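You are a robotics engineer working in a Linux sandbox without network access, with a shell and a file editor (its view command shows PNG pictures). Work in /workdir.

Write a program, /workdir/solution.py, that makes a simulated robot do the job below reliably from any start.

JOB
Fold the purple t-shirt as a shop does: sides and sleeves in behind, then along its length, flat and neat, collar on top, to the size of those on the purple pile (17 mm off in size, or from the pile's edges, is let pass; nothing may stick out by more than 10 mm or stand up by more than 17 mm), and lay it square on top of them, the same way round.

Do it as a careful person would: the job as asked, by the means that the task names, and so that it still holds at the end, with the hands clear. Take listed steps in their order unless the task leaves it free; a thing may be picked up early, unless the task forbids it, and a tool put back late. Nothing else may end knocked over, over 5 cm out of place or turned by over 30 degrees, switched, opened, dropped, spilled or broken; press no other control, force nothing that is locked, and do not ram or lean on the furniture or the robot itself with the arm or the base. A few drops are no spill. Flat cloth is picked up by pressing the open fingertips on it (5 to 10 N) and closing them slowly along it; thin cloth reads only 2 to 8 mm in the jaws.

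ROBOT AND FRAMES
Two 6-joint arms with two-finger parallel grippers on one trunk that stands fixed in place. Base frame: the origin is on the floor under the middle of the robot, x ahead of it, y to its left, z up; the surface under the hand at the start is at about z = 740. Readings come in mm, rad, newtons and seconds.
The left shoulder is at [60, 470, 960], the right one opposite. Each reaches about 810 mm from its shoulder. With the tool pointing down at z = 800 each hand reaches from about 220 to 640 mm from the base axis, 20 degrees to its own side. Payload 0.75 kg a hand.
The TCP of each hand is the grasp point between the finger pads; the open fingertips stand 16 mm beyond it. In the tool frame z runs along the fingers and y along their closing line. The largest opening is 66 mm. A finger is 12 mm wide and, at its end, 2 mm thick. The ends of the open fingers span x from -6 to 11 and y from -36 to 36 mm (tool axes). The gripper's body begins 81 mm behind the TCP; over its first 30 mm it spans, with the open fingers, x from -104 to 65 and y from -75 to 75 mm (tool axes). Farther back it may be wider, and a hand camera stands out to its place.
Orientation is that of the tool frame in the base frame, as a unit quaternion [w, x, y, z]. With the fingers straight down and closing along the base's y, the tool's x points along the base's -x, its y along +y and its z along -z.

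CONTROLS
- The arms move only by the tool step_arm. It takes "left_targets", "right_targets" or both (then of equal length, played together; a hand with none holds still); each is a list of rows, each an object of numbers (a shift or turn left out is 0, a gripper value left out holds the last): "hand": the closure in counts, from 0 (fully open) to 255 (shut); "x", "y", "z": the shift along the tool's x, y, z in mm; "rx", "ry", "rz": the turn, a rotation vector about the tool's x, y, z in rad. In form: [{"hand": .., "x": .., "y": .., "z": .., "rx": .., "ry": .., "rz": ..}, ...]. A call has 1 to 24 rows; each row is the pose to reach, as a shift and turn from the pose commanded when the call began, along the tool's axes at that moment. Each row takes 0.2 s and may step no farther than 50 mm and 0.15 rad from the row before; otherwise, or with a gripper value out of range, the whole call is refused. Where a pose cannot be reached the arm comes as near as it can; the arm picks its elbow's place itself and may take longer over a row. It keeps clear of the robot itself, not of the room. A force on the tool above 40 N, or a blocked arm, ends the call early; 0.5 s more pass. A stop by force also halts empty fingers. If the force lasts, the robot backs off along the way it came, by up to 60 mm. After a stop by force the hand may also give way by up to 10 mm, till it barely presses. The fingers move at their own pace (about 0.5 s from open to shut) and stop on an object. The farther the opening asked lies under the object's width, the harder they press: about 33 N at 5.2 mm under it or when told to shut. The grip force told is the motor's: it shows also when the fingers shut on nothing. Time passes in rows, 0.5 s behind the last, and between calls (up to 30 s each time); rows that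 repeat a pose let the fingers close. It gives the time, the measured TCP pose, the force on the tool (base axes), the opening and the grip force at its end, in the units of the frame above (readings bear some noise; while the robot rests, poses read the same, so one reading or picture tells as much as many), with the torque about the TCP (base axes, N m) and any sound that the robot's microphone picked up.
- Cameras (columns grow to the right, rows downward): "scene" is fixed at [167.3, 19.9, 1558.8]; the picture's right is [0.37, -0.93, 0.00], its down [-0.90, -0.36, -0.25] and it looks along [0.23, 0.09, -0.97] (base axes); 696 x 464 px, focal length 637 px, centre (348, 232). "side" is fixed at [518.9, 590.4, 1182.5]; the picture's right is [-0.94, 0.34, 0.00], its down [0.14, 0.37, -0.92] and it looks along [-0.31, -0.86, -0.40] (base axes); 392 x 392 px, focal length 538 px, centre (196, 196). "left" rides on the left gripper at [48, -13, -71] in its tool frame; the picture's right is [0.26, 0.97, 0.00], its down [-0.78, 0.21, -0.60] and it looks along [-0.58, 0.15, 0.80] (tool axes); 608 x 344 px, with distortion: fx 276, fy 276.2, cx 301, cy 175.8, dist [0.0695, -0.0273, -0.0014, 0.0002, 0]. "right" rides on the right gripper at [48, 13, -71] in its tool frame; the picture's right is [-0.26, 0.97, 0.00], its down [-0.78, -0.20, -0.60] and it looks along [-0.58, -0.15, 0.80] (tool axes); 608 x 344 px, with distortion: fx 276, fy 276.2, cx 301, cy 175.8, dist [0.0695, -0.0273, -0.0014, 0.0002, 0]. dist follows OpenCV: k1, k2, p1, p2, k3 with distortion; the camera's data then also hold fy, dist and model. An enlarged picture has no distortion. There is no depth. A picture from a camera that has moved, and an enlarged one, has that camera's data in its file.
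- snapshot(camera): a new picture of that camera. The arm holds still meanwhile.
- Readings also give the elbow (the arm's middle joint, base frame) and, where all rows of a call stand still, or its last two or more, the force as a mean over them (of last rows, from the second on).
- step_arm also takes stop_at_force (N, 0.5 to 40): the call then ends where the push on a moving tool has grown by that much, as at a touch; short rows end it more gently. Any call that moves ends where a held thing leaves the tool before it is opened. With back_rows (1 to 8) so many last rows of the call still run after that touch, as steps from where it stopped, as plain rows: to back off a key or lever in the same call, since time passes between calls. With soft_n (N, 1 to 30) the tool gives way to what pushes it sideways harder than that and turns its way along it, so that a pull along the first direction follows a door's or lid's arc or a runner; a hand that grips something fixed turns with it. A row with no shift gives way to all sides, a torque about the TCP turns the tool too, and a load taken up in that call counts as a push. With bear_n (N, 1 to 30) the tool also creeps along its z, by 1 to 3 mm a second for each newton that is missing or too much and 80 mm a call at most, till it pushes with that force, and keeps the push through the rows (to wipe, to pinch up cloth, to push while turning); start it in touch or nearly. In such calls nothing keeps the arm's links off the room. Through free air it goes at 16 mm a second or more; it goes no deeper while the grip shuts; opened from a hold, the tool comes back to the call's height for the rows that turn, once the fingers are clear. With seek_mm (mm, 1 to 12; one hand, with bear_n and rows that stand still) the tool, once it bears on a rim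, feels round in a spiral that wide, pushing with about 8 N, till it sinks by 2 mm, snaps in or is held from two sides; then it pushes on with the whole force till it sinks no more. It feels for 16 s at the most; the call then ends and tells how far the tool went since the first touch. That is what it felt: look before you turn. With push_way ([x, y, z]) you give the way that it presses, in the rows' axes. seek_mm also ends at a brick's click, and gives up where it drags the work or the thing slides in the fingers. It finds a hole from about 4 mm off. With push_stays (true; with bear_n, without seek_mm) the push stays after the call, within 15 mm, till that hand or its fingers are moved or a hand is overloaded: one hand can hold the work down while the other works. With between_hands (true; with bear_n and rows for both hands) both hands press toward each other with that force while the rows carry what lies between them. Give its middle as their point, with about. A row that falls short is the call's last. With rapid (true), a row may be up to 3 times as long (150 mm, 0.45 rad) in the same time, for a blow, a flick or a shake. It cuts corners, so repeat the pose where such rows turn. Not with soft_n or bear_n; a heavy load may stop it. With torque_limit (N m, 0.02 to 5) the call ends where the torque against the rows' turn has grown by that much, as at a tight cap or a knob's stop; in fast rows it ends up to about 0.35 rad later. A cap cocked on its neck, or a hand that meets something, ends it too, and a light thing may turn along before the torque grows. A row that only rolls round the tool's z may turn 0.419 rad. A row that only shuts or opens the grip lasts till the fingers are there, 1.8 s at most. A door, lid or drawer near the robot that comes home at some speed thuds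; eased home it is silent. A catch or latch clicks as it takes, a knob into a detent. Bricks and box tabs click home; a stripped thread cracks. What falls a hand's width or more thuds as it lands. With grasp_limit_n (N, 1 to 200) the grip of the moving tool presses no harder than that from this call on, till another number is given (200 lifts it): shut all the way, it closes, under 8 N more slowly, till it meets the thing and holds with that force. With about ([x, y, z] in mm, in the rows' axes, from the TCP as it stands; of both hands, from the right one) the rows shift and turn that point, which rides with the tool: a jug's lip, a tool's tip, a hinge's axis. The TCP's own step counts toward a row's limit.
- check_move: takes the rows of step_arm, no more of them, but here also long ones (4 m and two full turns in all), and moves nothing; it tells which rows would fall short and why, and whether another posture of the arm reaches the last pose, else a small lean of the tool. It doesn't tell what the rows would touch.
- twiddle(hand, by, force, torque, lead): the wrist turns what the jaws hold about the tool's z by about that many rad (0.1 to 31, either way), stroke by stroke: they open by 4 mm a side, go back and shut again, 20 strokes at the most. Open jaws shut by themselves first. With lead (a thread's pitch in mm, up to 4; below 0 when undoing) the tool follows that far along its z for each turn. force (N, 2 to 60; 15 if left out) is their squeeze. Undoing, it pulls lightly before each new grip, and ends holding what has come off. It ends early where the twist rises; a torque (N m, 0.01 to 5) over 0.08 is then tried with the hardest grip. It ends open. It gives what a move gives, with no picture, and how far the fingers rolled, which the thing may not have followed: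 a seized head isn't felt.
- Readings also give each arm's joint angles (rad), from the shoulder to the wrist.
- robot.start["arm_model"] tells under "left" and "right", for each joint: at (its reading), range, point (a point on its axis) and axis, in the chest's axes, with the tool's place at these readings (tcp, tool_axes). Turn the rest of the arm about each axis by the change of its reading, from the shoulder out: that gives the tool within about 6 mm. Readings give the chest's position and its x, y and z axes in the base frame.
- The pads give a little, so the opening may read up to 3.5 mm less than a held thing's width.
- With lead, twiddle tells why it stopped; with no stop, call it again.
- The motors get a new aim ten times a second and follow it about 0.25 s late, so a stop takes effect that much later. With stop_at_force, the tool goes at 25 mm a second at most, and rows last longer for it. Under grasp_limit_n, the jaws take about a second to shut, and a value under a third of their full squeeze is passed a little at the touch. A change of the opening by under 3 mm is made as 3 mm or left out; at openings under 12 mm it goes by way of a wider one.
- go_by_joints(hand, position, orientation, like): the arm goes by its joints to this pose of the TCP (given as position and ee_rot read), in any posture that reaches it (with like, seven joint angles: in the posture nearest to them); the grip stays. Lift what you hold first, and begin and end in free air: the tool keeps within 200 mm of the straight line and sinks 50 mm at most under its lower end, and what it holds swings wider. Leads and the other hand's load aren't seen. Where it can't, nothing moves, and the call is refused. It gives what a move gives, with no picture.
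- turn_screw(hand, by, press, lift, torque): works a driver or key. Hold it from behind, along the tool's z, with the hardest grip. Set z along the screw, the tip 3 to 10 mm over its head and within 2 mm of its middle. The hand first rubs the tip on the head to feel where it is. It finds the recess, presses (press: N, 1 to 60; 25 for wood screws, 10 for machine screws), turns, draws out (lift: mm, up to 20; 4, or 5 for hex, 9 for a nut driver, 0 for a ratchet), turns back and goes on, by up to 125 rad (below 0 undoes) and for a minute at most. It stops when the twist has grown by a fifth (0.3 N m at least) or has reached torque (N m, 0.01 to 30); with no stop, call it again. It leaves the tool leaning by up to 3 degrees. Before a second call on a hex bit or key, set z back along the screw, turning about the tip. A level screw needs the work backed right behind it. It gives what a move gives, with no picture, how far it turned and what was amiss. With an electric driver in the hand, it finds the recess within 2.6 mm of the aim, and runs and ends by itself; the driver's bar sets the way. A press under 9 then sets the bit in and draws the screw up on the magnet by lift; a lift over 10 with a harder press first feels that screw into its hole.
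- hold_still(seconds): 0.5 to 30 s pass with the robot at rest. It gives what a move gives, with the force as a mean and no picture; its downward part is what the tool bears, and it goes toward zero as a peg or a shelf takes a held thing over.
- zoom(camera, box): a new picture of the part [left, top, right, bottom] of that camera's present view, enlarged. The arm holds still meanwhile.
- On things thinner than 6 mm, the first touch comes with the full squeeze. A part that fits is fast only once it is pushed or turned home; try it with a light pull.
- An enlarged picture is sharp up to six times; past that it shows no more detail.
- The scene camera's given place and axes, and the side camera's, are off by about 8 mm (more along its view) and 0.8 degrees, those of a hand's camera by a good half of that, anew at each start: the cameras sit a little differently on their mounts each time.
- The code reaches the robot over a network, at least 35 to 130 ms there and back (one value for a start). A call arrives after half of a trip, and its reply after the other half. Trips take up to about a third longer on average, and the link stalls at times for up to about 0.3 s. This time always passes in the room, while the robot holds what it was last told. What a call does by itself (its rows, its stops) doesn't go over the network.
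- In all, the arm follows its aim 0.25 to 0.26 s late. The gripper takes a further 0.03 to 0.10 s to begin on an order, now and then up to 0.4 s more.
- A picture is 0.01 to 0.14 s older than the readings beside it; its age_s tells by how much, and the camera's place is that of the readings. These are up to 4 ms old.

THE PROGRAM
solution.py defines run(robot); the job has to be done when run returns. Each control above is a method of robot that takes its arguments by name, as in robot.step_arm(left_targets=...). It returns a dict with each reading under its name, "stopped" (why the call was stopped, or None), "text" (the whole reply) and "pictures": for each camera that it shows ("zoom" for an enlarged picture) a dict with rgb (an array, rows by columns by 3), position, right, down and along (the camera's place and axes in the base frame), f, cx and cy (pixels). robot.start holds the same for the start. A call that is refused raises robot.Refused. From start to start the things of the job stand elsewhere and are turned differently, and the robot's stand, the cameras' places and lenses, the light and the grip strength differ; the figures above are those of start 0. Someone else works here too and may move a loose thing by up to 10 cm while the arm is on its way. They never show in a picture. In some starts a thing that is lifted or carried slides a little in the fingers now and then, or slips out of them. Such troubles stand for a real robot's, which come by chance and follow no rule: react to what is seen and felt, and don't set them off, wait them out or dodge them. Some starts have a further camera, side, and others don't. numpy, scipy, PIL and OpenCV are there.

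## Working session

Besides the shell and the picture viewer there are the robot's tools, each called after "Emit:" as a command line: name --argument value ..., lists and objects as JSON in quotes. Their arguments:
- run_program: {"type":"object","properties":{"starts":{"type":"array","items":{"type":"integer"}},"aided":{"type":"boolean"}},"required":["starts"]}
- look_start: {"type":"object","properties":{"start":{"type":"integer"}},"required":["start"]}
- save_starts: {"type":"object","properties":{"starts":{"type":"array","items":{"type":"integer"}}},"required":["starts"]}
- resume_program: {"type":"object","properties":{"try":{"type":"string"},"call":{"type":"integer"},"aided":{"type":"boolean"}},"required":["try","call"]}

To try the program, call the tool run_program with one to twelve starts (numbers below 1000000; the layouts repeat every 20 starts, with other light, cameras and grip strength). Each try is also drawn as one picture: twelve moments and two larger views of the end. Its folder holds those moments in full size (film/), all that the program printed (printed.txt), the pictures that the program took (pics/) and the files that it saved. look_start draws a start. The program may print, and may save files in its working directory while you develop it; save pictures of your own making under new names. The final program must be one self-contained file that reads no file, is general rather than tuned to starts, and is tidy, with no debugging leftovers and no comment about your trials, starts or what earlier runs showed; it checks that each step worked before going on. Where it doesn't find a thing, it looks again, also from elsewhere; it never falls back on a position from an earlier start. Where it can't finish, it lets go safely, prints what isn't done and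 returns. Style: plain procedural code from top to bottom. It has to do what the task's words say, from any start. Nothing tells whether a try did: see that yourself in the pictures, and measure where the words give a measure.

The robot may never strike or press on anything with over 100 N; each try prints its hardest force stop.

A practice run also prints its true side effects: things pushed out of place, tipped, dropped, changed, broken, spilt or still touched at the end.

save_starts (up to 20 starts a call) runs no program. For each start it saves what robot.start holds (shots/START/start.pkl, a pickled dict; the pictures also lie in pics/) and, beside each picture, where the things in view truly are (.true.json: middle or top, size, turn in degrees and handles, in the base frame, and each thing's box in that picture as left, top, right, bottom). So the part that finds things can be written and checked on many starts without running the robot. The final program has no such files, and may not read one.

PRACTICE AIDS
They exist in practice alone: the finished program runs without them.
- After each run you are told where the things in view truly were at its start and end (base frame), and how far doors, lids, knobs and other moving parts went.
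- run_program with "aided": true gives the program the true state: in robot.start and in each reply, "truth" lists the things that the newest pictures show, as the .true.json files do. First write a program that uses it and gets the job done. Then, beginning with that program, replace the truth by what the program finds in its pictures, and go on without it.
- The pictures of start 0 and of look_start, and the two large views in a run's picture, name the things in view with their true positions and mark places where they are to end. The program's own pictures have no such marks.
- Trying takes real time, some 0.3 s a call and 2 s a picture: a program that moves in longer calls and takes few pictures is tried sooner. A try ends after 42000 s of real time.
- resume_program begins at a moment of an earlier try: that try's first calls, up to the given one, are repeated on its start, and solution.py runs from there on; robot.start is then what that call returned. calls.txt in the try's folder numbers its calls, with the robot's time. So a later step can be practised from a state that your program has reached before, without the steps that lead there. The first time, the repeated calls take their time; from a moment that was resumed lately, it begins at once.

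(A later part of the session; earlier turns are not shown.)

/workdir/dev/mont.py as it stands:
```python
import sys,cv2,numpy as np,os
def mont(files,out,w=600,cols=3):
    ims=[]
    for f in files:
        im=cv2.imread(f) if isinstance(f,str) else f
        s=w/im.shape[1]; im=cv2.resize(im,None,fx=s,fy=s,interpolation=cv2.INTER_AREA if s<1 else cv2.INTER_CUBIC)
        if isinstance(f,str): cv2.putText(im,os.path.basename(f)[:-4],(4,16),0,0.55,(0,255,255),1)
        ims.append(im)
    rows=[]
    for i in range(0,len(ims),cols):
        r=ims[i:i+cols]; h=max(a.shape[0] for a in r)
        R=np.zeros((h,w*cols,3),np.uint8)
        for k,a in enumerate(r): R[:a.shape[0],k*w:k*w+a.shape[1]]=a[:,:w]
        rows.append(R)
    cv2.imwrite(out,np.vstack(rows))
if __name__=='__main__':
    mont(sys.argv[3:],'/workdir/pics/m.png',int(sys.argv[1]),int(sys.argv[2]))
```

```bash
cd /workdir/dev; cat p1_base.py p2_vis.py p3_move.py
```

```text
import cv2
import numpy as np
from scipy.optimize import least_squares
from scipy.spatial.transform import Rotation as Rot

HANDS = ("left", "right")
SHOULDER = {"left": np.array([60.0, 470, 960]), "right": np.array([60.0, -470, 960])}
SIGN = {"left": 1, "right": -1}
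TABLE = 741.0
TIP = 16.0      # the fingertips stand this far beyond the TCP
WRIST = 216.0   # the wrist joint lies this far behind the fingertips

# Half outline of the shirt in its own frame: x from the hem to the collar, y from its middle.
HALF_SHIRT = np.array([(0, 166.5), (264, 166.5), (249, 204.5), (338, 260.5), (346, 252), (396, 172),
                       (439, 66), (450.5, 53), (440.5, 37.5), (434, 10), (434, 0)], float)
SHIRT = np.vstack([HALF_SHIRT, (HALF_SHIRT[::-1] * [1, -1])[1:]])
HEM_CORNER, SLEEVE_CORNER, SHOULDER_X = HALF_SHIRT[0], HALF_SHIRT[3], 429.0


class Failed(Exception):
    """A step that could not be done."""


# ---------------------------------------------------------------- plane geometry

def unit(azimuth):
    return np.array([np.cos(np.radians(azimuth)), np.sin(np.radians(azimuth))])


def bearing(v):
    return np.degrees(np.arctan2(v[1], v[0]))


def to_base(frame, points):
    """Points of a plane frame (x, y, degrees) in the base frame."""
    return np.asarray(points, float) @ np.array([unit(frame[2]), unit(frame[2] + 90)]) + frame[:2]


def to_frame(frame, points):
    return (np.asarray(points, float) - frame[:2]) @ np.array([unit(frame[2]), unit(frame[2] + 90)]).T


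def outline_distance(points, polygon):
    """Signed distance of each point from the nearest side of a closed polygon."""
    sides = np.roll(polygon, -1, 0) - polygon
    rel = points[:, None] - polygon
    along = np.clip((rel * sides).sum(-1) / (sides * sides).sum(-1), 0, 1)
    rel = rel - along[..., None] * sides
    dist = np.linalg.norm(rel, axis=-1)
    i, k = np.arange(len(points)), dist.argmin(1)
    return dist[i, k] * np.sign(sides[k, 0] * rel[i, k, 1] - sides[k, 1] * rel[i, k, 0])


def fit_line(u, v, slope_weight=30.0):
    """Robust line v(u) as polynomial coefficients; a short stretch is taken as nearly level."""
    middle = np.median(u)
    keep = slice(None, None, max(1, len(u) // 80))
    fit = least_squares(lambda c: np.r_[c[0] * (u[keep] - middle) + c[1] - v[keep], slope_weight * c[0]],
                        [0, np.median(v)], loss="soft_l1", f_scale=1.5, x_scale=[0.01, 1]).x
    return np.array([fit[0], fit[1] - fit[0] * middle])


# ---------------------------------------------------------------- pictures

def lens(pic):
    matrix = np.array([[pic["f"], 0, pic["cx"]], [0, pic.get("fy", pic["f"]), pic["cy"]], [0, 0, 1.0]])
    return matrix, np.array(pic.get("dist", np.zeros(5)), float)


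def project(pic, points, place, axes):
    local = (np.array(points, float).reshape(-1, 3) - place) @ axes
    return cv2.projectPoints(local, np.zeros(3), np.zeros(3), *lens(pic))[0].reshape(-1, 2)


def on_plane(pic, pixels, z):
    """Where the pixels' rays meet the level plane at height z (x, y)."""
    if len(pixels) == 0:
        return np.zeros((0, 2))
    flat = cv2.undistortPoints(np.array(pixels, float).reshape(-1, 1, 2), *lens(pic)).reshape(-1, 2)
    rays, place = np.c_[flat, np.ones(len(flat))] @ pic["axes"].T, pic["place"]
    return place[:2] + rays[:, :2] * ((z - place[2]) / np.minimum(rays[:, 2], -1e-3))[:, None]


def colour_masks(pic):
    """Masks of the purple cloth and of the wooden top."""
    r, g, b = np.moveaxis(cv2.GaussianBlur(pic["rgb"], (0, 0), 0.8).astype(np.float32) + 4, 2, 0)
    purple = (np.log(b / g) > 0.17) & (r > g) & (b > 45)
    wood = (np.log(r / b) > np.where(r > 70, 0.15, 0.3)) & (np.log(g / b) > 0.08) & (r > 40)
    return cv2.morphologyEx(purple.astype(np.uint8), cv2.MORPH_OPEN, np.ones((3, 3))), wood.astype(np.uint8)


def edge_pixels(pic, shadow=3):
    """Pixels where cloth borders on the table, or on a shadow so many pixels wide;
    borders with the arms and the picture's rim are left out."""
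    purple, wood = colour_masks(pic)
    contours = cv2.findContours(purple, cv2.RETR_EXTERNAL, cv2.CHAIN_APPROX_NONE)[0]
    contours = [c.reshape(-1, 2) for c in contours if cv2.contourArea(c) > 150]
    if not contours:
        return np.zeros((0, 2))
    px = np.vstack(contours)
    inside = np.all((px > 2) & (px < np.array(purple.shape[::-1]) - 3), axis=1)
    return px[inside & (cv2.dilate(wood, np.ones((2 * shadow + 1,) * 2))[px[:, 1], px[:, 0]] > 0)]


def edge_points(pic, z=TABLE + 1, shadow=3):
    return on_plane(pic, edge_pixels(pic, shadow), z)


def top_map(pic, z, cell=5.0):
    """Grid over the table: +1 cloth, -1 wood, 0 unseen. Index (i, j) lies at origin + cell * (i, j)."""
    origin = np.array([-100.0, -600.0])
    grid = origin + cell * np.moveaxis(np.indices((int(1100 / cell), int(1500 / cell))), 0, 2)
    purple, wood = colour_masks(pic)
    pixels = np.argwhere(np.ones_like(purple))[:, ::-1]
    index = np.round((on_plane(pic, pixels, z) - origin) / cell).astype(int)
    ok = np.all((index >= 0) & (index < grid.shape[:2]), axis=1)
    total = np.zeros(grid.shape[:2], np.float32)
    np.add.at(total, tuple(index[ok].T), (purple.astype(np.float32) - wood).ravel()[ok])
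    return np.sign(total), origin, cell


def search_shape(pic, polygon, z, turns):
    """Coarse frame (x, y, degrees) in which the polygon covers most cloth and least wood."""
    grid, origin, cell = top_map(pic, z)
    grid[grid < 0] = -2
    best = (-np.inf, None)
    for turn in turns:
        corners = to_base([0, 0, turn], polygon) / cell
        low = np.floor(corners.min(0))
        stamp = np.zeros(np.ceil(corners.max(0) - low).astype(int) + 1, np.float32)
        cv2.fillPoly(stamp, [np.round(corners - low).astype(np.int32)[:, ::-1]], 1.0)
        score = cv2.matchTemplate(grid, stamp, cv2.TM_CCORR) / stamp.sum()
        at = np.unravel_index(score.argmax(), score.shape)
        if score[at] > best[0]:
            best = (score[at], np.r_[origin + cell * (at - low), turn])
    return best[1]


def fit_shape(points, polygon, frame, part=None, gates=(40, 18, 8)):
    """Refines the frame so that the polygon lies on the edge points (those in the given part of it).
    Returns the frame, or None where too little of the outline is seen."""
    guess = frame = np.array(frame, float)
    for gate in gates:
        local = to_frame(frame, points)
        near = np.abs(outline_distance(local, polygon)) < gate if len(points) else np.zeros(0, bool)
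        if part is not None:
            near &= part(local)
        if near.sum() < 60:
            return None
        used = points[near][::max(1, near.sum() // 200)]
        frame = frame + least_squares(
            lambda step: np.r_[outline_distance(to_frame(frame + step, used), polygon), 0.05 * (frame + step - guess)],
            np.zeros(3), loss="soft_l1", f_scale=2.0).x
    return frame


def corner_near(points, expected, direction, radius=45):
    """The edge point farthest along the azimuth near the expected corner; None if there is no edge."""
    points = points[np.linalg.norm(points - expected, axis=1) < radius]
    if len(points) < 10:
        return None
    reach = points @ unit(direction)
    log("corner", points[reach > reach.max() - 2].mean(0) - expected)  #D
    return points[reach > reach.max() - 2].mean(0)


def side_line(points, frame, side, span, band=(55, 135)):
    """Line |y|(x), in the frame, of the edge on that side (+1 left, -1 right) within span; None if unseen."""
    x, y = (to_frame(frame, points) * [1, side]).T
    near = (x > span[0]) & (x < span[1]) & (y > band[0]) & (y < band[1])
    return fit_line(x[near], y[near]) if near.sum() >= 25 else None


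def middle_line(points, frame, span):
    """The frame moved onto the middle between the two side edges, and the half width as a line; None if unseen."""
    for band in ((55, 135), (70, 118)):
        left, right = (side_line(points, frame, side, span, band) for side in (1, -1))
        if left is None or right is None:
            return None
        slope, offset = (left - right) / 2
        frame = np.r_[to_base(frame, [0, offset]), frame[2] + np.degrees(slope)]
    return frame, (left + right) / 2


def end_of(points, frame, span, across, percentile=50):
    """Place along the frame's x of the edge within span, judged where |y| is within across; None if unseen."""
    x, y = to_frame(frame, points).T
    near = (x > span[0]) & (x < span[1]) & (np.abs(y) >= across[0]) & (np.abs(y) < across[1])
    return np.percentile(x[near], percentile) if near.sum() >= 12 else None



def shade_of(pic):
    """A measure that is low on the grippers, which are darker and greyer than the cloth and the wood."""
    rgb = cv2.GaussianBlur(pic["rgb"], (0, 0), 0.8).astype(np.float32)
    return 2 * np.ptp(rgb, axis=2) + rgb.max(2)


def fingertip_in(pic, expected, pointing, radius=48):
    """Where the picture shows the tip of a finger that points along the azimuth; None if there is none.
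    It is looked for around the expected point, at that height."""
    frame = np.r_[expected[:2], pointing]
    local = np.moveaxis(np.indices((2 * radius, 2 * radius)), 0, 2).reshape(-1, 2) - radius
    pixels = project(pic, np.c_[to_base(frame, local), np.full(len(local), expected[2])], pic["place"], pic["axes"])
    window = cv2.remap(shade_of(pic), pixels.reshape(2 * radius, 2 * radius, 2).astype(np.float32), None, cv2.INTER_LINEAR)
    finger, ground = np.percentile(window[:radius // 2], 12), np.percentile(window[-radius // 2:], 30)
    dark = cv2.morphologyEx((window < 0.55 * finger + 0.45 * ground).astype(np.uint8), cv2.MORPH_OPEN, np.ones((4, 4)))
    count, labels, stats, _ = cv2.connectedComponentsWithStats(dark)
    if count < 2 or finger > 0.75 * ground:
        return None
    points = np.argwhere(labels == 1 + stats[1:, 4].argmax()) - radius
    end = points[:, 0].max()
    return to_base(frame, [end, points[points[:, 0] > end - 12, 1].mean()]) if end < radius - 3 else None

# ---------------------------------------------------------------- moving the arms

AIM = {}     # per hand: the commanded fingertip point, tool rotation and opening
NOW = {}     # the latest readings
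MOUNT = {}   # per hand: its camera's place in the tool frame
SCENE = {}   # the scene camera's calibrated place and axes


class Slipped(Failed):
    """The cloth left the jaws."""


def tool_pose(hand):
    """Measured fingertip point and tool rotation."""
    axes = Rot.from_quat(np.roll(NOW[hand + "_ee_rot"], -1)).as_matrix()
    return np.array(NOW[hand + "_position"], float) + TIP * axes[:, 2], axes


def tip_of(hand):
    return tool_pose(hand)[0]


def facing(closing=90.0, tilt=0.0, toward=0.0, roll=0.0, side=1):
    """Tool rotation: jaws closing along an azimuth, fingers leaning by tilt toward an azimuth, then
    rolled about their own axis (degrees). With side -1 it is the mirror image in the base's x-z plane."""
    upright = Rot.from_euler("z", closing - 90, degrees=True).as_matrix() @ np.diag([-1.0, 1, -1])
    lean = Rot.from_rotvec(np.r_[unit(toward - 90), 0] * np.radians(tilt)).as_matrix()
    mirror = np.diag([1.0, side, 1])
    return mirror @ lean @ upright @ Rot.from_euler("z", roll, degrees=True).as_matrix() @ mirror


def blend(a, b, share):
    return a @ Rot.from_rotvec(Rot.from_matrix(a.T @ b).as_rotvec() * share).as_matrix()


def stretch(hand, tip, axes):
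    """Distance of the wrist from the shoulder."""
    return np.linalg.norm(np.array(tip, float) - WRIST * axes[:, 2] - SHOULDER[hand])


def leaning(hand, tip, closing, toward, least=0, side=1, limit=571):
    """The rotation with the least tilt toward the azimuth that reaches the point in comfort."""
    for tilt in range(least, 50):
        axes = facing(closing, tilt, toward, side=side)
        if stretch(hand, tip, axes) < limit:
            break
    return axes


def give(hand, point):
    """Millimetres by which the soft arm yields to one newton there."""
    return (np.linalg.norm(np.array(point[:2]) - SHOULDER[hand][:2]) / 560) ** 2 / 0.9


def plan_rows(ways, step):
    """Rows of poses from the commanded ones through the ways, for the hands named in them."""
    last = {hand: AIM[hand] for hand in HANDS if any(hand in way for way in ways)}
    rows = []
    for way in ways:
        goal, count = {}, way.get("rows", 1)
        for hand, pose in last.items():
            asked = list(way.get(hand, ())) + [None] * 3
            goal[hand] = [old if new is None else new for old, new in zip(pose, asked)]
            goal[hand][0] = np.array(goal[hand][0], float)
            turn = Rot.from_matrix(pose[1].T @ goal[hand][1]).magnitude()
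            count = max(count, np.linalg.norm(goal[hand][0] - pose[0]) / step, turn / 0.13)
        count = int(np.ceil(count))
        for share in np.arange(1, count + 1) / count:
            rows.append({hand: [pose[0] + share * (goal[hand][0] - pose[0]),
                                blend(pose[1], goal[hand][1], share), goal[hand][2]] for hand, pose in last.items()})
        last = goal
    return rows


def as_target(hand, pose):
    tip, axes, _ = AIM[hand]
    shift = axes.T @ ((pose[0] - TIP * pose[1][:, 2]) - (tip - TIP * axes[:, 2]))
    turn = Rot.from_matrix(axes.T @ pose[1]).as_rotvec()
    return dict(zip(("x", "y", "z", "rx", "ry", "rz"), map(float, np.r_[shift, turn])),
                hand=int(round(255 * (1 - pose[2] / 66))))


def nearest_row(rows):
    def distance(row):
        return sum(np.linalg.norm(pose[0] - tip_of(hand))
                   + 100 * Rot.from_matrix(pose[1].T @ tool_pose(hand)[1]).magnitude() for hand, pose in row.items())
    return int(np.argmin([distance(row) for row in rows]))


def move(robot, *ways, step=40.0, retries=2, **options):
    """Plays ways of the form {hand: (fingertip point, rotation, opening), "rows": least number of rows};
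    what is left out or None stays as it is. Returns whether a touch ended it, where one was asked for."""
    rows = plan_rows(ways, step)
    while rows:
        part, rows = rows[:24], rows[24:]
        reply = robot.step_arm(**{hand + "_targets": [as_target(hand, row[hand]) for row in part]
                                  for hand in part[0]}, **options)
        NOW.update(reply)
        if not reply["stopped"]:
            short = "out of reach" in reply["text"]
            AIM.update(part[nearest_row(part)] if short else part[-1])
            trace(part)  #D
            if short and max(np.linalg.norm(pose[0] - AIM[hand][0]) for hand, pose in part[-1].items()) > 25:
                raise Failed("a pose was out of reach")
            continue
        reached = nearest_row(part)
        if "as was asked" in reply["stopped"]:
            for hand, pose in part[reached].items():
                line = part[-1][hand][0] - AIM[hand][0]
                AIM[hand] = [pose[0] + line * (line @ (tip_of(hand) - pose[0])) / max(line @ line, 1), *pose[1:]]
            trace(part)  #D
            return True
        for hand, pose in part[reached].items():
            AIM[hand] = [*tool_pose(hand), pose[2]]
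        trace(part)  #D
        if "left the tool" in reply["stopped"]:
            raise Slipped("the cloth slipped out of the fingers")
        if retries == 0:
            raise Failed("an arm was stopped: " + reply["stopped"])
        retries -= 1
        rows = plan_rows(part[min(reached + 1, len(part) - 1):] + rows, step)
    return False


def shifted(hands, shift):
    return {hand: (AIM[hand][0] + shift,) for hand in hands}


def make_up(robot, goals, weights=(1, 1, 0), tolerance=2.5):
    """Makes up for what the soft arms lack to the fingertip points."""
    lack = {hand: np.clip((goal - tip_of(hand)) * weights, -18, 18) for hand, goal in goals.items()}
    if max(np.linalg.norm(v) for v in lack.values()) > tolerance:
        move(robot, {hand: (AIM[hand][0] + v,) for hand, v in lack.items()}, step=15)


def withdraw(robot, hands=HANDS):
    """Takes the hands up and aside, out of the scene camera's view of the shirt."""
    ways = [{}, {}]
    for hand in hands:
        rest = np.array([280, 310 * SIGN[hand], 950.0])
        tip = AIM[hand][0]
        ways[0][hand] = (np.r_[tip[:2] + 0.2 * (rest - tip)[:2], max(tip[2], 840)],)
        ways[1][hand] = (rest, facing(), 66)
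    move(robot, *ways)


def holds(hand):
    return NOW[hand + "_finger_gap"] > 0.7


# ---------------------------------------------------------------- looking

def picture(robot, camera):
    """A new picture, with the camera's place and axes as far as they are calibrated."""
    pic = dict(robot.snapshot(camera=camera)["pictures"][camera])
    u, _, v = np.linalg.svd(np.array([pic["right"], pic["down"], pic["along"]], float).T)
    pic.update(place=np.array(pic["position"], float), axes=u @ v)
    if camera == "scene":
        pic.update(SCENE)
    elif camera in MOUNT:
        tip, axes = tool_pose(camera)
        pic["place"] = tip + axes @ (MOUNT[camera] - [0, 0, TIP])
    return pic


def scene_edges(robot, z):
    return edge_points(picture(robot, "scene"), z)


def calibrate_scene(pic, frame):
    """Finds the scene camera's height and lean from the outline of the flat shirt. Returns the shirt's frame."""
    def camera(step):
        return dict(place=pic["place"] + [0, 0, step[0]],
                    axes=Rot.from_rotvec([*step[1:3], 0], degrees=True).as_matrix() @ pic["axes"])

    def misfit(step):
        points = to_frame(frame + step[3:], on_plane({**pic, **camera(step)}, pixels, TABLE + 1))
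        return np.r_[outline_distance(points, SHIRT) + 0.8, step[:3] * [0.15, 2, 2]]

    pixels = edge_pixels(pic)
    pixels = pixels[np.abs(outline_distance(to_frame(frame, on_plane(pic, pixels, TABLE + 1)), SHIRT)) < 10]
    pixels = pixels[::max(1, len(pixels) // 300)]
    step = least_squares(misfit, np.zeros(6), loss="soft_l1").x
    SCENE.update(camera(step))
    log("scene", step)  #D
    return frame + step[3:]


def fingertip_corners(shade, hand):
    """Pixels of the four inner corners of the open fingertips, which are darker and greyer than all behind them."""
    shade = shade[:, ::SIGN[hand]]
    corners = []
    for (x0, x1, y0, y1), directions in (((130, 260, 50, 170), ((1, -1), (1, 0.27))),
                                         ((340, 470, 100, 230), ((-0.15, -1), (-1, -0.17)))):
        window = cv2.resize(np.ascontiguousarray(shade[y0:y1, x0:x1]), None, fx=4, fy=4, interpolation=cv2.INTER_CUBIC)
        dark = (window <= np.mean(np.percentile(window, [8, 75]))).astype(np.uint8)
        _, labels, stats, _ = cv2.connectedComponentsWithStats(cv2.morphologyEx(dark, cv2.MORPH_OPEN, np.ones((5, 5))))
        finger = np.argwhere(labels == (1 + stats[1:, 4].argmax() if len(stats) > 1 else 0))[:, ::-1]
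        for direction in directions:
            reach = finger @ direction / np.hypot(*direction)
            corners.append([x0, y0] + (finger[reach > reach.max() - 1.5].mean(0) - 1.5) / 4)
    corners = np.array(corners)
    if hand == "right":
        corners[:, 0] = shade.shape[1] - 1 - corners[:, 0]
    return corners


def calibrate_mount(hand, pics):
    """Finds the hand camera's place on its gripper from where it sees the open fingertips (last picture: now)."""
    axes = tool_pose(hand)[1].T @ pics[-1]["axes"]
    tips = np.array([[5.8, -33.1, TIP], [-3.8, -32.9, TIP], [5.8, 33.1, TIP], [-3.8, 32.9, TIP]]) * [1, SIGN[hand], 1]
    nominal = np.array([48, -13 * SIGN[hand], -71.0])
    shades = [shade_of(pic) for pic in pics]
    best, MOUNT[hand] = 4.0, nominal
    for shade in shades + [np.max(shades, 0), np.median(shades, 0)]:
        seen = fingertip_corners(shade, hand)
        fit = least_squares(lambda place: (project(pics[-1], tips, place, axes) - seen).ravel(), nominal)
        if np.abs(fit.fun).max() < best and np.linalg.norm(fit.x - nominal) < 20:
            best, MOUNT[hand] = np.abs(fit.fun).max(), fit.x
    log("mount", hand, MOUNT[hand], best)  #D


def shirt_outline(creases):
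    """Outline of the shirt with the sides folded at the creases {side: line |y|(x)}."""
    halves = []
    for side in (1, -1):
        half = HALF_SHIRT
        if side in creases:
            hem, shoulder = np.polyval(creases[side], [0, SHOULDER_X])
            shoulder_x = np.interp(shoulder, HALF_SHIRT[7:2:-1, 1], HALF_SHIRT[7:2:-1, 0])
            half = np.vstack([(0, hem), (shoulder_x, shoulder), HALF_SHIRT[7:]])
        halves.append(half * [1, side])
    return np.vstack([halves[0], halves[1][-2::-1]])


def locate_shirt(robot, creases, guess=None, part=None):
    """Frame of the shirt (the middle of its hem and the direction of its collar) and the edge points seen."""
    outline = shirt_outline(creases)
    for attempt in range(3):
        pic = picture(robot, "scene")
        if guess is None or attempt:
            guess = search_shape(pic, outline, TABLE + 2, range(-40, 41, 4))
        points = edge_points(pic, TABLE + 2)
        frame = fit_shape(points, outline, guess, part)
        if frame is not None:
            log("shirt", frame)  #D
            return frame, points
        if all(AIM[hand][2] > 0 for hand in HANDS):
            move(robot, {hand: ([250, (340 + 40 * attempt) * SIGN[hand], 1000], facing()) for hand in HANDS})
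    raise Failed("the shirt was not found")


def shirt_corners(points, frame, side):
    """Corner of the hem and of the sleeve on that side: as seen, or else where the frame puts them."""
    corners = []
    for corner, direction in ((HEM_CORNER, 135), (SLEEVE_CORNER, 75)):
        expected = to_base(frame, corner * [1, side])
        seen = corner_near(points, expected, frame[2] + side * direction, 40)
        corners.append(expected if seen is None else seen)
    return corners


def survey(robot):
    """Finds the shirt and ties the scene camera to the hands, which look at the sleeves from close by."""
    pics = {hand: [robot.start["pictures"][hand]] for hand in HANDS if hand in robot.start["pictures"]}
    withdraw(robot)
    for hand in HANDS:
        pics.setdefault(hand, []).append(picture(robot, hand))
    frame, _ = locate_shirt(robot, {})
    frame = calibrate_scene(picture(robot, "scene"), frame)
    expected = {hand: to_base(frame, SLEEVE_CORNER * [1, side]) for hand, side in SIGN.items()}
    for height in (850, 785):
        way = {}
        for hand, corner in expected.items():
            tip = np.r_[corner - [12, 8 * SIGN[hand]], height]
            way[hand] = (tip, leaning(hand, tip, 90, -20, side=SIGN[hand]))
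        move(robot, way)
        for hand in HANDS:
            pics[hand].append(picture(robot, hand))
    found = {}
    for hand in HANDS:
        calibrate_mount(hand, pics[hand])
        corner = corner_near(edge_points(picture(robot, hand)), expected[hand], frame[2] + 75 * SIGN[hand], 55)
        found[hand] = expected[hand] if corner is None else corner
    turn = np.clip(bearing(found["left"] - found["right"]) - bearing(expected["left"] - expected["right"]), -3, 3)
    shift = sum(found.values()) / 2 - to_base([0, 0, turn], sum(expected.values()) / 2)
    tie = np.r_[shift, turn]
    SCENE.update(place=np.r_[to_base(tie, SCENE["place"][:2]), SCENE["place"][2]],
                 axes=Rot.from_euler("z", turn, degrees=True).as_matrix() @ SCENE["axes"])
    log("survey", *found.values(), to_base(tie, frame[:2]), frame[2] + turn)  #D
    withdraw(robot)
    return np.r_[to_base(tie, frame[:2]), frame[2] + turn]
```

```bash
cd /workdir/dev; cat p4_side.py p5_len.py p6_pile.py p7_run.py; cat mk.sh var.py dbg.py
```

```text
# ---------------------------------------------------------------- folding the sides in

HEM_X = 244.0        # nearest that an upright hand may come to the robot's trunk
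PINCH_Y = 74.0       # a hem corner this far across is in reach of the other side's upright hand
FOLD_AT = {-1: (244.0, -33.0), 1: (250.0, 17.0)}   # where the middle of the hem lies while that side is folded


def slide(robot, hand, point, shift, closing):
    """Presses the open fingertips on the shirt and slides it over the table."""
    way = shift / np.linalg.norm(shift)
    far = max((point, point + shift), key=lambda p: np.linalg.norm(p - SHOULDER[hand][:2]))
    outward = bearing(far - SHOULDER[hand][:2])
    if np.linalg.norm(far - SHOULDER[hand][:2]) > 565:
        closing = outward + 90
    axes = leaning(hand, [*far, TABLE - 6], closing % 180, outward)
    move(robot, {hand: ([*point, 800], axes, 66)}, {hand: ([*point, 762],)},
         {hand: ([*point, TABLE + 3 - 8 * give(hand, point)],), "rows": 3})
    start = tip_of(hand)
    move(robot, shifted([hand], np.r_[shift + 18 * way, 0]), step=22)
    make_up(robot, {hand: start + np.r_[shift + 3 * way, 0]}, tolerance=7)
    move(robot, shifted([hand], np.r_[-12 * way, 30]), shifted([hand], np.r_[-20 * way, 90]))
    withdraw(robot, [hand])


def pinch(robot, grips, least_gap=0.7):
    """Pinches up the cloth at its edge: one fingertip on the cloth, the other on the table beside it.
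    A grip has the place on the edge, a function that finds it among edge points, the closing azimuth (outward),
    depth and axes. Returns how far from where it was expected each hand found its place."""
    def middle(grip, place):
        return place + unit(grip["outward"]) * (5 - grip["depth"] / 2)

    offsets = {}
    move(robot, *[{hand: ([*middle(g, g["place"]), z], g["axes"], 66) for hand, g in grips.items()} for z in (815, 768)])
    for attempt in range(3):
        found = {hand: g["find"](edge_points(picture(robot, hand))) for hand, g in grips.items()}
        if any(place is None for place in found.values()):
            raise Slipped("the shirt's edge was not where it seemed to be")
        offsets = {**{hand: found[hand] - g["place"] for hand, g in grips.items()}, **offsets}
        spots = {hand: middle(g, found[hand]) for hand, g in grips.items()}
        move(robot, {**{hand: ([*spots[hand], 756], None, g["depth"] + 10) for hand, g in grips.items()}, "rows": 3})
        move(robot, {**{hand: ([*(AIM[hand][0][:2] + spot - tip_of(hand)[:2]), TABLE - 11 * give(hand, spot)],)
                        for hand, spot in spots.items()}, "rows": 3})
        lack = {hand: 4 + (8 + 2 * attempt) * give(hand, spot) - (tip_of(hand) - AIM[hand][0])[2] for hand, spot in spots.items()}
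        if max(lack.values()) > 1.5:
            move(robot, {hand: (AIM[hand][0] - [0, 0, np.clip(mm, 0, 10)],) for hand, mm in lack.items()})
        move(robot, {**{hand: (AIM[hand][0] - np.r_[unit(g["outward"]) * (g["depth"] / 4 + 1.5), 0], None, 0)
                        for hand, g in grips.items()}, "rows": 4}, {"rows": 2}, grasp_limit_n=30)
        grips = {hand: {**g, "depth": g["depth"] + 3} for hand, g in grips.items()
                 if NOW[hand + "_finger_gap"] < (0.7 if attempt else least_gap)}
        if not grips:
            return offsets
        log("again", *grips)  #D
        move(robot, {**{hand: (AIM[hand][0] + [0, 0, 10], None, g["depth"] + 10) for hand, g in grips.items()}, "rows": 3},
             {hand: ([*middle(g, found[hand]), 790], None, 66) for hand, g in grips.items()},
             {hand: ([*middle(g, found[hand]), 768],) for hand, g in grips.items()})
    raise Slipped("a pinch came up empty")


def let_go(robot, hands, way):
    """Opens the jaws a little and takes them off the cloth, along the way and up."""
    near, far = {}, {}
    for hand in hands:
        tip, axes, _ = AIM[hand]
        near[hand] = (tip + np.r_[3 * way, 12], None, 24)
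        clear = tip + np.r_[12 * way, 80]
        inward = (SHOULDER[hand] - clear) * [1, 1, 0]
        far[hand] = (clear + inward / np.linalg.norm(inward) * np.clip(stretch(hand, clear, axes) - 574, 0, 30),)
    move(robot, {**near, "rows": 2}, {**far, "rows": 3})


def bring_in_reach(robot, frame, creases, side):
    """Slides the shirt until the hand from the other side can pinch this side's hem corner.
    Returns the shirt's frame and the corners of its hem and sleeve on this side."""
    for slides in range(4):
        frame, points = locate_shirt(robot, creases, frame)
        corners = shirt_corners(points, frame, side)
        shift = np.array([HEM_X, side * PINCH_Y]) - corners[0]
        if (-24 < shift[0] < 12 and -10 < side * shift[1] < 40) or slides == 3:
            return frame, corners
        shift = [max(shift[0], min(shift[0] + 15, 0)), shift[1] - 5 * side * bool(creases)] * np.ones(2)
        if creases:
            flap = to_base(frame, [225, side * (50 - np.polyval(creases[-side], 225))])
            slide(robot, HANDS[side > 0], flap, shift, 90 + frame[2])
        else:
            slide(robot, HANDS[side > 0], to_base(frame, [235, 0]) + 135 * shift / np.linalg.norm(shift), shift, bearing(shift))
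        frame = frame + [*shift, 0]
        mark(robot, "slid")  #D


def flap_ways(lifts, shares):
    """Ways along arches; each lift has its two ends (fingertip points), the rotations there and a relative height."""
    ways = []
    for share in shares:
        done, way = (1 - np.cos(np.pi * share)) / 2, {}
        for hand, (start, end, first, last, height) in lifts.items():
            span = np.linalg.norm((end - start)[:2])
            rise = min(height * span / 2 * np.sin(np.pi * share), 8 + 1.3 * span * done)
            way[hand] = (start + done * (end - start) + [0, 0, rise], blend(first, last, done))
        ways.append(way)
    return ways


def fold_side(robot, frame, creases, side, wanted):
    """Folds one side with its sleeve onto the back, along the wanted line |y|(x). The hand of that side
    takes the sleeve, the other one the hem. Returns the shirt's frame and the crease as they came out."""
    sleeve, hem = HANDS[::side]
    mirror = np.array([1, side])
    frame, corners = bring_in_reach(robot, frame, creases, side)
    turn = side * frame[2]
    grips = {hem: dict(place=corners[0], find=lambda points: corner_near(points, corners[0], side * (135 + turn)),
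                       outward=side * (120 + turn), depth=25, axes=facing(120 + turn, side=side)),
             sleeve: dict(place=corners[1], find=lambda points: corner_near(points, corners[1], side * (75 + turn)),
                          outward=side * (75 + turn), depth=16,
                          axes=leaning(sleeve, [*corners[1], 730], 75 + turn, turn - 15, side=side))}
    offsets = pinch(robot, grips)
    held = {hem: HEM_CORNER - 23 * unit(120), sleeve: SLEEVE_CORNER - 14 * unit(75)}

    # Draw the shirt toward this side, from where both hands reach the whole way over.
    frame = np.array([FOLD_AT[side][0], FOLD_AT[side][1] - 7 * side, 1.1 * side])
    starts = {hand: np.r_[to_base(frame, held[hand] * mirror) + 0.7 * offsets[hand], 750] for hand in grips}
    starts[sleeve][0] += 6
    starts[hem][0] = max(starts[hem][0], FOLD_AT[side][0] + 7)
    log('starts', *starts.values())  #D
    first = {hem: leaning(hem, starts[hem], 95, 95, side=side), sleeve: facing(75, 22, 72, side=side)}
    move(robot, {hand: ([*tip_of(hand)[:2], 750],) for hand in grips},
         {hand: (starts[hand], first[hand]) for hand in grips}, step=28)
    make_up(robot, starts)
    if not all(holds(hand) for hand in grips):
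        raise Slipped("the cloth slipped out of the fingers")
    beside_flap = lambda points: side * points[:, 1] < 55
    frame, _ = locate_shirt(robot, creases, frame, beside_flap)
    mark(robot, "dragged")  #D

    ends = {}
    for hand, spare, z in ((hem, 0, 759), (sleeve, 12.5, 764 if creases else 760)):
        x, y = held[hand]
        now = tip_of(hand)[:2]
        across = side * (2 * (np.polyval(wanted, x) + spare) - y) - to_frame(frame, now - 0.5 * offsets[hand])[1]
        ends[hand] = np.r_[now + across * unit(frame[2] + 90), z]
    last = {hem: leaning(hem, ends[hem], 85, 93, least=25, side=side),
            sleeve: leaning(sleeve, ends[sleeve], 85, -32, least=15, side=side)}
    lifts = {hand: (starts[hand] - [0, 0, 4], ends[hand], first[hand], last[hand], height)
             for hand, height in ((hem, 0.85), (sleeve, 0.75))}
    move(robot, *flap_ways(lifts, np.arange(1, 13) / 12), step=30)
    mark(robot, "fixed")  #D
    let_go(robot, grips, np.array([0, -side]))
    withdraw(robot)
    frame, points = locate_shirt(robot, creases, frame, beside_flap)
    crease = side_line(points, frame, side, (10, 420))
    mark(robot, "side")  #D
    if crease is None:
        raise Failed("a side did not stay folded")
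    log("folded", np.polyval(crease, [0, 215, 430]), np.polyval(wanted, [0, 215, 430]))  #D
    return frame, crease


# ---------------------------------------------------------------- folding it along its length

def hem_grip(frame, hem, half, side):
    """A pinch on the hem, in the middle of that side's flap; the hand leans outward to make room for the other."""
    across = half - V("inset", 27)

    def find(points):
        edge = side_line(points, frame, side, (hem + 8, hem + 70), (half - 24, half + 24))
        if edge is None:
            return None
        y = np.polyval(edge, hem + 30) - half + across
        x = end_of(points[side * to_frame(frame, points)[:, 1] > 0], frame, (hem - 26, hem + 26), (y - 14, y + 14))
        log("hem", side, x, hem, y, across)  #D
        return None if x is None else to_base(frame, [x, side * y])

    closing = V("closing", 150) + side * frame[2]
    axes = facing(closing, 30, closing + 90, side=side) @ Rot.from_euler("x", side * V("pitch", 0), degrees=True).as_matrix()
    return dict(place=to_base(frame, [hem, side * across]), find=find, outward=side * closing, depth=V("hem_depth", 38), axes=axes)


def hem_axes(turn, side, forward):
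    """Rotation of a hand that carries the hem, its wrist tipped toward the collar by so many degrees."""
    return (Rot.from_euler("yz", [forward, turn], degrees=True).as_matrix()
            @ facing(V("carry", 175), 30 + forward / 3, V("carry", 175) + 90, side=side))


def fold_length(robot, frame):
    """Takes the hem with both hands, draws the shirt closer and lays the hem on the collar.
    Returns the packet's frame (its middle and the direction of its collar) and its size."""
    points = scene_edges(robot, TABLE + 5)
    frame, half = middle_line(points, frame, (30, 400))
    hem, collar = end_of(points, frame, (-40, 50), (0, 75)), end_of(points, frame, (410, 490), (0, 75), 92)
    log("strip", frame, np.polyval(half, [0, 215, 430]) * 2, hem, collar)  #D
    grips = {hand: hem_grip(frame, hem, np.polyval(half, 30), side) for hand, side in SIGN.items()}
    offsets = pinch(robot, grips, 3.0)
    held = {hand: to_frame(frame, tip_of(hand)[:2] - offsets[hand]) for hand in HANDS}
    log("held", *held.values(), *offsets.values())  #D
    depth = V("hem_depth", 38) * np.cos(np.radians(180 - V("closing", 150))) - V("lost", 4)
    free = (collar - hem) / 2 - depth
    apex = TABLE + V("apex", 0.87) * free

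    def way(x, z, forward):
        return {hand: ([*(to_base(frame, [x, held[hand][1] + V("spread", 6) * side]) + 0.7 * offsets[hand]), z],
                       hem_axes(frame[2], side, forward)) for hand, side in SIGN.items()}

    back = to_frame(frame, [V("back", 150), frame[1]])[0]
    move(robot, shifted(HANDS, [6, 0, 35]), way(hem + depth + 10, TABLE + 0.7 * free, -5), way(hem, apex - 10, -5), step=30)
    move(robot, way(back, apex, -5), step=30)
    mark(robot, "drawn")  #D
    points = scene_edges(robot, TABLE + 5)
    drawn = end_of(points, frame, (collar - 260, collar + 10), (0, 75), 99)
    seen = middle_line(points, frame, (drawn - 170, drawn - 35))
    frame = seen[0]
    collar = end_of(points, frame, (drawn - 40, drawn + 15), (0, 75), 92)
    log("drawn", frame, collar)  #D
    end = collar - V("short", 8) - depth
    foot = end - free
    move(robot, way(foot, apex, 0), step=30)
    mark(robot, "apex")  #D
    move(robot, *[way(foot + share * free, TABLE + 22 + height * (apex - TABLE - 22), 15 * share)
                  for share, height in ((0.25, 0.92), (0.55, 0.64), (0.8, 0.32), (1, 0))], step=25)
    make_up(robot, {hand: pose[0] for hand, pose in way(end, TABLE + 22, 15).items()}, (1, 1, 1), tolerance=4)
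    mark(robot, "hem_laid")  #D
    move(robot, {**{hand: (AIM[hand][0] + [0, 0, 3], None, 24) for hand in HANDS}, "rows": 2})
    move(robot, way(end + V("sweep", 25), AIM["left"][0][2] + 6, 6), way(end + V("sweep", 25) - 10, 850, 0), step=20)
    withdraw(robot)

    points = scene_edges(robot, TABLE + 8)
    mark(robot, "packet")  #D
    seen = middle_line(points, frame, (collar - 195, collar - 35))
    fold = end_of(points, frame, (collar - 290, collar - 150), (0, 70))
    if seen is None or fold is None:
        raise Failed("the fold along the length did not come out")
    frame, half = seen
    far = end_of(points, frame, (collar - 40, collar + 50), (0, 85), 92)
    middle = (fold + far) / 2
    log("packet", frame, fold, far - collar, far - fold, 2 * np.polyval(half, [fold, far]))  #D
    return np.r_[to_base(frame, [middle, 0]), frame[2]], np.array([far - fold, 2 * np.polyval(half, middle)])

# ---------------------------------------------------------------- laying it on the pile

PILE_TOP = 782.0
SCOOP_TILT, SCOOP_OPENING = 58.0, 56.0


def lower_finger(axes, opening):
    """From between the fingertips to the lower one."""
    return -np.sign(axes[2, 1]) * axes[:, 1] * (opening / 2 + 1)


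def draw_out(robot, hand):
    """Lifts the upper finger off the cloth and draws the lower one out from under it."""
    move(robot, {hand: (AIM[hand][0] - lower_finger(AIM[hand][1], 24), None, 32), "rows": 3})
    back = -unit(bearing(AIM[hand][1][:, 2]))
    move(robot, shifted([hand], np.r_[85 * back, 0]), shifted([hand], np.r_[95 * back, 60]), step=18)


def page_axes(turn, tilt, side):
    """Rotation of the hand that holds the packet's side edge, from a tilt of -58 on the table to +62 on the pile."""
    across = 90 + side * turn
    return facing(across, tilt, across, side=side) @ Rot.from_euler("y", -10, degrees=True).as_matrix()


def take_packet(robot, packet, size, side):
    """The hand on the pile's side slides its lower finger under that edge of the packet, while the other one
    holds the packet down, and shuts. Returns the held point in the packet's frame."""
    hand, other = HANDS[::side]
    axes = page_axes(packet[2], -SCOOP_TILT, side)
    inward, sideways = unit(bearing(axes[:, 2])), unit(bearing(axes[:, 2]) + 90)
    depth = V("depth", 60)
    goal = to_base(packet, [V("grip_x", 112) - size[0] / 2, side * (size[1] / 2 - depth)])

    def lower_tip():
        return tip_of(hand) + lower_finger(tool_pose(hand)[1], SCOOP_OPENING)

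    move(robot, *[{hand: (np.r_[goal - (depth + 30) * inward, z] - lower_finger(axes, SCOOP_OPENING), axes, SCOOP_OPENING)}
                  for z in (820, 775, 760)])
    free_gap = NOW[hand + "_finger_gap"]
    for _ in range(5):
        move(robot, shifted([hand], [0, 0, -25]), step=5, stop_at_force=8)
        if NOW[hand + "_finger_gap"] < free_gap - 0.25:
            break
    else:
        raise Failed("the table was not felt")
    upper = 2 * tip_of(hand) - lower_tip()
    seen = fingertip_in(picture(robot, "scene"), upper + [0, 0, TABLE + 1 - lower_tip()[2]], bearing(inward))
    if seen is None:
        raise Failed("the fingers were not seen beside the packet")
    error = upper[:2] - seen
    log("error", error, lower_tip())  #D
    goal = goal + error

    spot = to_base(packet, [V("grip_x", 112) - size[0] / 2, -V("pin_y", 25) * side])
    outward = bearing(spot - SHOULDER[other][:2])
    move(robot, {other: ([*spot, 830], leaning(other, [*spot, TABLE], (outward + 90) % 180, outward), 40)},
         {other: ([*spot, 785],)}, {other: ([*spot, TABLE + 6],), "rows": 3})

    # The finger only skims the table, and moves from side to side so that the cloth does not cling to it.
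    edge = AIM[hand][0] + np.r_[goal - (depth + 6) * inward - lower_tip()[:2], 0]
    strokes = int(depth / V("stroke", 6))
    ways = [{hand: (edge + np.r_[(depth + 6) * k / strokes * inward + V("sway", 14) * (-1) ** k * (k < strokes) * sideways,
                                 np.interp(k / strokes, [0.3, 0.8], [0, V("rise", 4)])],), "rows": 2} for k in range(1, strokes + 1)]
    move(robot, {hand: (edge,), "rows": 4})
    move(robot, *ways)
    make_up(robot, {hand: tip_of(hand) + np.r_[goal - lower_tip()[:2], 0]}, tolerance=4)
    log("scoop", to_frame([*goal, bearing(inward)], lower_tip()[:2]), lower_tip()[2])  #D
    mark(robot, "under")  #D
    move(robot, {hand: ([*(lower_tip()[:2] + V("shove", 2) * inward), tip_of(hand)[2] - 4], None, 0), "rows": 4}, {"rows": 2}, grasp_limit_n=30)
    if not holds(hand):
        raise Slipped("the fingers did not get under the cloth")
    held = to_frame(packet, tip_of(hand)[:2] - error)
    log("held", held, size, NOW[hand + "_finger_gap"])  #D
    withdraw(robot, [other])
    mark(robot, "scooped")  #D
    return held


def turn_onto_pile(robot, held, size, packet, pile, side):
    """Lifts the packet by its edge and lays it on the pile as one turns a page, so that its front comes up."""
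    hand = HANDS[side < 0]
    hanging = abs(held[1]) + size[1] / 2
    top = PILE_TOP + 5 + np.hypot(hanging, size[0] / 2)
    start, mirror = tip_of(hand), np.array([1, side])
    move(robot, {hand: ([*(start[:2] + mirror * [-40, 30]), TABLE + 0.75 * hanging], page_axes(packet[2] + 8 * side, -38, side))},
         {hand: ([*(start[:2] + mirror * [-100, 150]), top + 15], page_axes(packet[2], -12, side))}, step=30)
    move(robot, {"right": ([330, -60, 900], facing(180, 62, 90))}); mark(robot, "hanging", "right")  #D
    tilt = V("lay_tilt", 62)
    far = size[1] / 2 + V("drag", 25)
    move(robot, {hand: ([*to_base(pile, [held[0], side * far]), top + 15], page_axes(pile[2], 0, side))}, step=35)
    ways = []
    for share in np.arange(9) / 8:
        angle = np.pi / 2 * share
        tip = to_base(pile, [held[0], side * (far - hanging * np.sin(angle) ** 1.35)])
        ways.append({hand: ([*tip, PILE_TOP + 18 + (hanging - 18) * max(np.cos(angle), 0) ** 1.35],
                            page_axes(pile[2], tilt * min(1, share * 8 / 7), side))})
    end = np.r_[to_base(pile, held * [1, -1]), PILE_TOP + 15]
    move(robot, *ways, {hand: (end,)}, step=26)
    make_up(robot, {hand: end}, (1, 1, 1))
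    mark(robot, "laid", hand, scene=False)  #D
    draw_out(robot, hand)


def view_pile(robot, pile, side):
    """A picture of the pile from above; the hand always comes there by the same way."""
    hand = HANDS[side < 0]
    tip = np.r_[pile[:2] - [np.interp(pile[0], [300, 460], [0, 70]), 13 * side], 1040]
    axes = facing(90, 22, 180)
    move(robot, {hand: (tip - [20, 40 * side, 50], axes, 66)}, {hand: (tip,), "rows": 3})
    return picture(robot, hand)




def run(robot):
    NOW.update(robot.start)
    for hand in HANDS:
        AIM[hand] = [*tool_pose(hand), 66]
    frame = survey(robot)
    pile, size = true_pile(robot), np.array([229.0, 189.0])
    side = 1
    creases = {}
    taper = 4 / SHOULDER_X
    frame, creases[-1] = fold_side(robot, frame, creases, -1, np.array([taper, size[1] / 2 - 4.5]))
    wanted = np.array([2 * taper, size[1] - 9]) - creases[-1]
    frame, creases[1] = fold_side(robot, frame, creases, 1, wanted)
    packet, made = fold_length(robot, frame)
    view_pile(robot, pile, side); mark(robot, "before", "left", scene=False)
    withdraw(robot, ["left"])
    held = take_packet(robot, packet, made, side)
    turn_onto_pile(robot, held, made, packet, pile, side)
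    view_pile(robot, pile, side); mark(robot, "after", "left")
    withdraw(robot)
#!/bin/bash
cd /workdir/dev
if [ "$1" = final ]; then cat p[1-7]_*.py | grep -v '#D$' > ../solution.py
else cat p[1-7]_*.py keys.py var.py dbg.py > ../solution.py; fi
python3 -m py_compile ../solution.py; date
VARIANTS = {0: dict(), 1: dict(sway=0), 3: dict(grip_x=100, hem_depth=34), 4: dict(grip_x=124, hem_depth=42),
            5: dict(depth=45, stroke=5, hem_depth=34, closing=155), 6: dict(depth=72, pin_y=35, hem_depth=42, sweep=40),
            7: dict(drag=45, sweep=10), 9: dict(sway=20, stroke=4, pitch=4, closing=145), 10: dict(grip_x=124, depth=45, pitch=4, closing=145),
            16: dict(grip_x=100, depth=72, pin_y=35, sweep=40), 17: dict(sway=0, grip_x=124, spread=10), 18: dict(drag=45, sway=20, stroke=4, depth=50, spread=10)}

import pickle, sys, traceback
DRY = False
LOG = []
OUT = open("out.txt", "w")
VAR = {}
def V(name, default): return VAR.get(name, default)
def fmt(a):
    if isinstance(a, str): return a
    try: return str(np.round(np.array(a, float), 1).tolist())
    except Exception: return str(a)
def log(*a): print(*map(fmt, a), file=OUT, flush=True)
def trace(part):
    who = [f.name for f in traceback.extract_stack()[:-2] if f.name not in ('<module>', 'run', '_run')][-2:]
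    o = f"  t={NOW['time']:.1f} {'>'.join(who)}"
    for h in part[0]:
        o += f" | {h[0]} {fmt(tip_of(h))} e={fmt(tip_of(h)-part[-1][h][0])} F={np.round(NOW[h+'_ft_force']).astype(int).tolist()} g={NOW[h+'_finger_gap']}"
    if NOW['stopped'] and 'as was asked' in NOW['stopped']: o += ' TOUCH'
    elif NOW['stopped']: o += ' STOP ' + NOW['stopped'][:90]; print('STOP', NOW['time'], who, NOW['stopped'][:70])
    if 'out of reach' in NOW['text']: o += ' SHORT ' + str([v for k, v in NOW.items() if 'out of reach' in k])[:200]; print('SHORT', NOW['time'], who)
    print(o, file=OUT, flush=True)
class Wrap:
    def __init__(s, r): s.r = r; s.start = r.start; s.Refused = r.Refused; s.tag = ''; s.truth = r.start.get('truth', [])
    def __getattr__(s, n):
        def f(**k):
            r = getattr(s.r, n)(**k); s.truth = r.get('truth', s.truth)
            tag = s.tag or [x.name for x in traceback.extract_stack()[:-1] if x.name not in ('picture', '_picture', 'scene_edges', '<dictcomp>')][-1]
            LOG.append((tag, dict(r), {h: list(AIM[h]) for h in AIM})); return r
        return f
_picture = picture
def picture(robot, camera):
    p = _picture(robot, camera)
    if LOG: LOG[-1][1]['pictures'] = {camera: p}
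    return p
def mark(robot, tag, *hands, scene=True):
    robot.tag = tag
    cams = list(hands) + (['side'] if scene and V('side', 0) else []) + (['scene'] if scene else [])
    for c in cams:
        p = picture(robot, c); LOG[-1][1]['pictures'] = {c: p}
    robot.tag = ''
    t = [t for t in robot.truth if t['name'] == 'purple t-shirt']
    if t and scene: log('#' + tag, 'own', [c[:2] for c in t[0]['own_corners']], 'neck', t[0]['neck'], 'top', t[0]['top_z'], 'c', t[0]['centre'])
PILES = {0:(380,494,31),1:(449,488,2),3:(357,418,-18),4:(319,380,22),5:(416,475,-28),6:(321,401,-4),7:(378,486,19),8:(398,431,-3),9:(361,522,15),10:(385,513,8),11:(330,419,31),12:(360,439,-17),13:(389,455,-8),14:(461,506,18),15:(385,490,10),16:(376,406,18),17:(306,505,-5),18:(463,511,11)}
def true_pile(robot): return np.array(PILES[VAR['start']], float)
_run = run
def run(robot):
    VAR['start'] = which(robot) if robot.start.get('time', 0) < 1 else -1
    VAR.update(VARIANTS.get(VAR['start'], {})); VAR.setdefault('side', VAR['start'] in (0, 1, 6, 7, 16))
    try: _run(Wrap(robot))
    except Failed as e: print('FAILED', e); log('FAILED', traceback.format_exc())
    finally:
        if not DRY: pickle.dump(LOG, open('log.pkl', 'wb'))
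```

```bash
cd /workdir/dev; cat va.py; cat v3.py; cat look.py; python3 va.py 019 0,1,3,4,5,6,7,9,10,17
```

```text
from look import *
import sys,re
exec(open('dbg.py').read().split('def true_pile')[0].split('PILES')[-1].join(['PILES','']))
run=int(sys.argv[1]); S=[int(s) for s in sys.argv[2].split(',')]; tag=sys.argv[3] if len(sys.argv)>3 else 'after'
ims=[]
for s in S:
    P=pics(load(run,s),tag,'left')
    if not P: continue
    c=PILES[s%20]; im=bright(top(P[-1],c[0]-190,c[0]+190,c[1]-190,c[1]+190,1.2,797))
    M=cv2.getRotationMatrix2D((228,228),-c[2],1); im=cv2.warpAffine(im,M,(456,456))[33:423,33:423]
    t=[l for l in open(f'../runs/{run:03d}_start{s}/out.txt') if l.startswith('#'+tag)]
    ims.append(lab(im,f"{s} top {re.search(r'top ([0-9]+)',t[-1])[1] if t else ''}"))
mont(ims,'../pics/m.png',390,4)
from look import *
import sys
# rows = tags, cols = starts ; tag[:i][@cam]
run=int(sys.argv[1]); S=[int(s) for s in sys.argv[2].split(',')]; tags=sys.argv[3].split(',')
box=[float(v) for v in sys.argv[4].split(',')] if len(sys.argv)>4 else (230,560,-150,150)
Ls={s:load(run,s) for s in S}; w=min(390,1560//len(S)); sc=w/(box[3]-box[2]); rows=[]
for tag in tags:
    i=-1; cam='top'
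    if '@' in tag: tag,cam=tag.split('@')
    if ':' in tag: tag,i=tag.split(':'); i=int(i)
    row=[]
    for s in S:
        P=pics(Ls[s],tag,'scene' if cam=='top' else cam)
        if len(P)<=max(i,0): row.append(None); continue
        if cam=='top':
            im=bright(top(P[i],*box,sc,752))
            for k in range(int(box[2])//50*50,int(box[3]),50): cv2.line(im,(int((box[3]-k)*sc),im.shape[0]-8),(int((box[3]-k)*sc),im.shape[0]),(0,0,255),1)
            for k in range(int(box[0])//50*50,int(box[1]),50): cv2.line(im,(0,int((box[1]-k)*sc)),(8,int((box[1]-k)*sc)),(0,0,255),1)
        else:
            im=bright(bgr(P[i]))
            if cam=='side': im=im[50:330]
        im=cv2.resize(im,(w,int(im.shape[0]*w/im.shape[1])),interpolation=cv2.INTER_AREA); row.append(lab(im,f'{s} {tag}'))
    h=max([r.shape[0] for r in row if r is not None]+[1])
    rows.append(np.hstack([np.zeros((h,w,3),np.uint8) if r is None else cv2.resize(r,(w,h)) for r in row]))
cv2.imwrite('../pics/m.png',np.vstack(rows))
from vis0 import *
from mont import mont
import sys,glob,os
def top(pic,x0=170,x1=690,y0=-280,y1=320,s=0.75,z=745,C=None,R=None):
    xs=np.arange(x1,x0,-1/s); ys=np.arange(y1,y0,-1/s)
    Y,X=np.meshgrid(ys,xs); P=np.c_[X.ravel(),Y.ravel(),np.full(X.size,z)]
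    C=np.array(pic.get('place',pic['position'])) if C is None else C; R=axes(pic) if R is None else R
    c=(P-C)@R; n=c[:,:2]/np.maximum(c[:,2:],1); r2=(n*n).sum(1,keepdims=True); d=D(pic)
    n=n*(1+d[0]*np.minimum(r2,2)+d[1]*np.minimum(r2,2)**2)
    uv=(n*pic['f']+[pic['cx'],pic['cy']]).reshape(*X.shape,2).astype(np.float32)
    return np.ascontiguousarray(cv2.remap(pic['rgb'],uv[...,0],uv[...,1],cv2.INTER_CUBIC)[:,:,::-1])
def load(run,s): return pickle.load(open(glob.glob(f'/workdir/runs/{run:03d}_*{s}/log.pkl' if isinstance(s,str) else f'/workdir/runs/{run:03d}_start{s}/log.pkl')[0],'rb'))
def pics(L,tag,cam): return [r['pictures'][cam] for t,r,c in L if t==tag and cam in r.get('pictures',{})]
def lab(im,t):
    im=np.ascontiguousarray(im); cv2.putText(im,str(t),(4,18),0,0.6,(0,255,255),2); return im
def bgr(p): return np.ascontiguousarray(p['rgb'][:,:,::-1])
def bright(im): return np.clip(im*(215/np.percentile(im.max(2),90)),0,255).astype(np.uint8)
def fix(p):
    p=dict(p)
    if 'axes' not in p: p.update(axes=axes0(p),place=np.array(p['position'],float))
    return p
```

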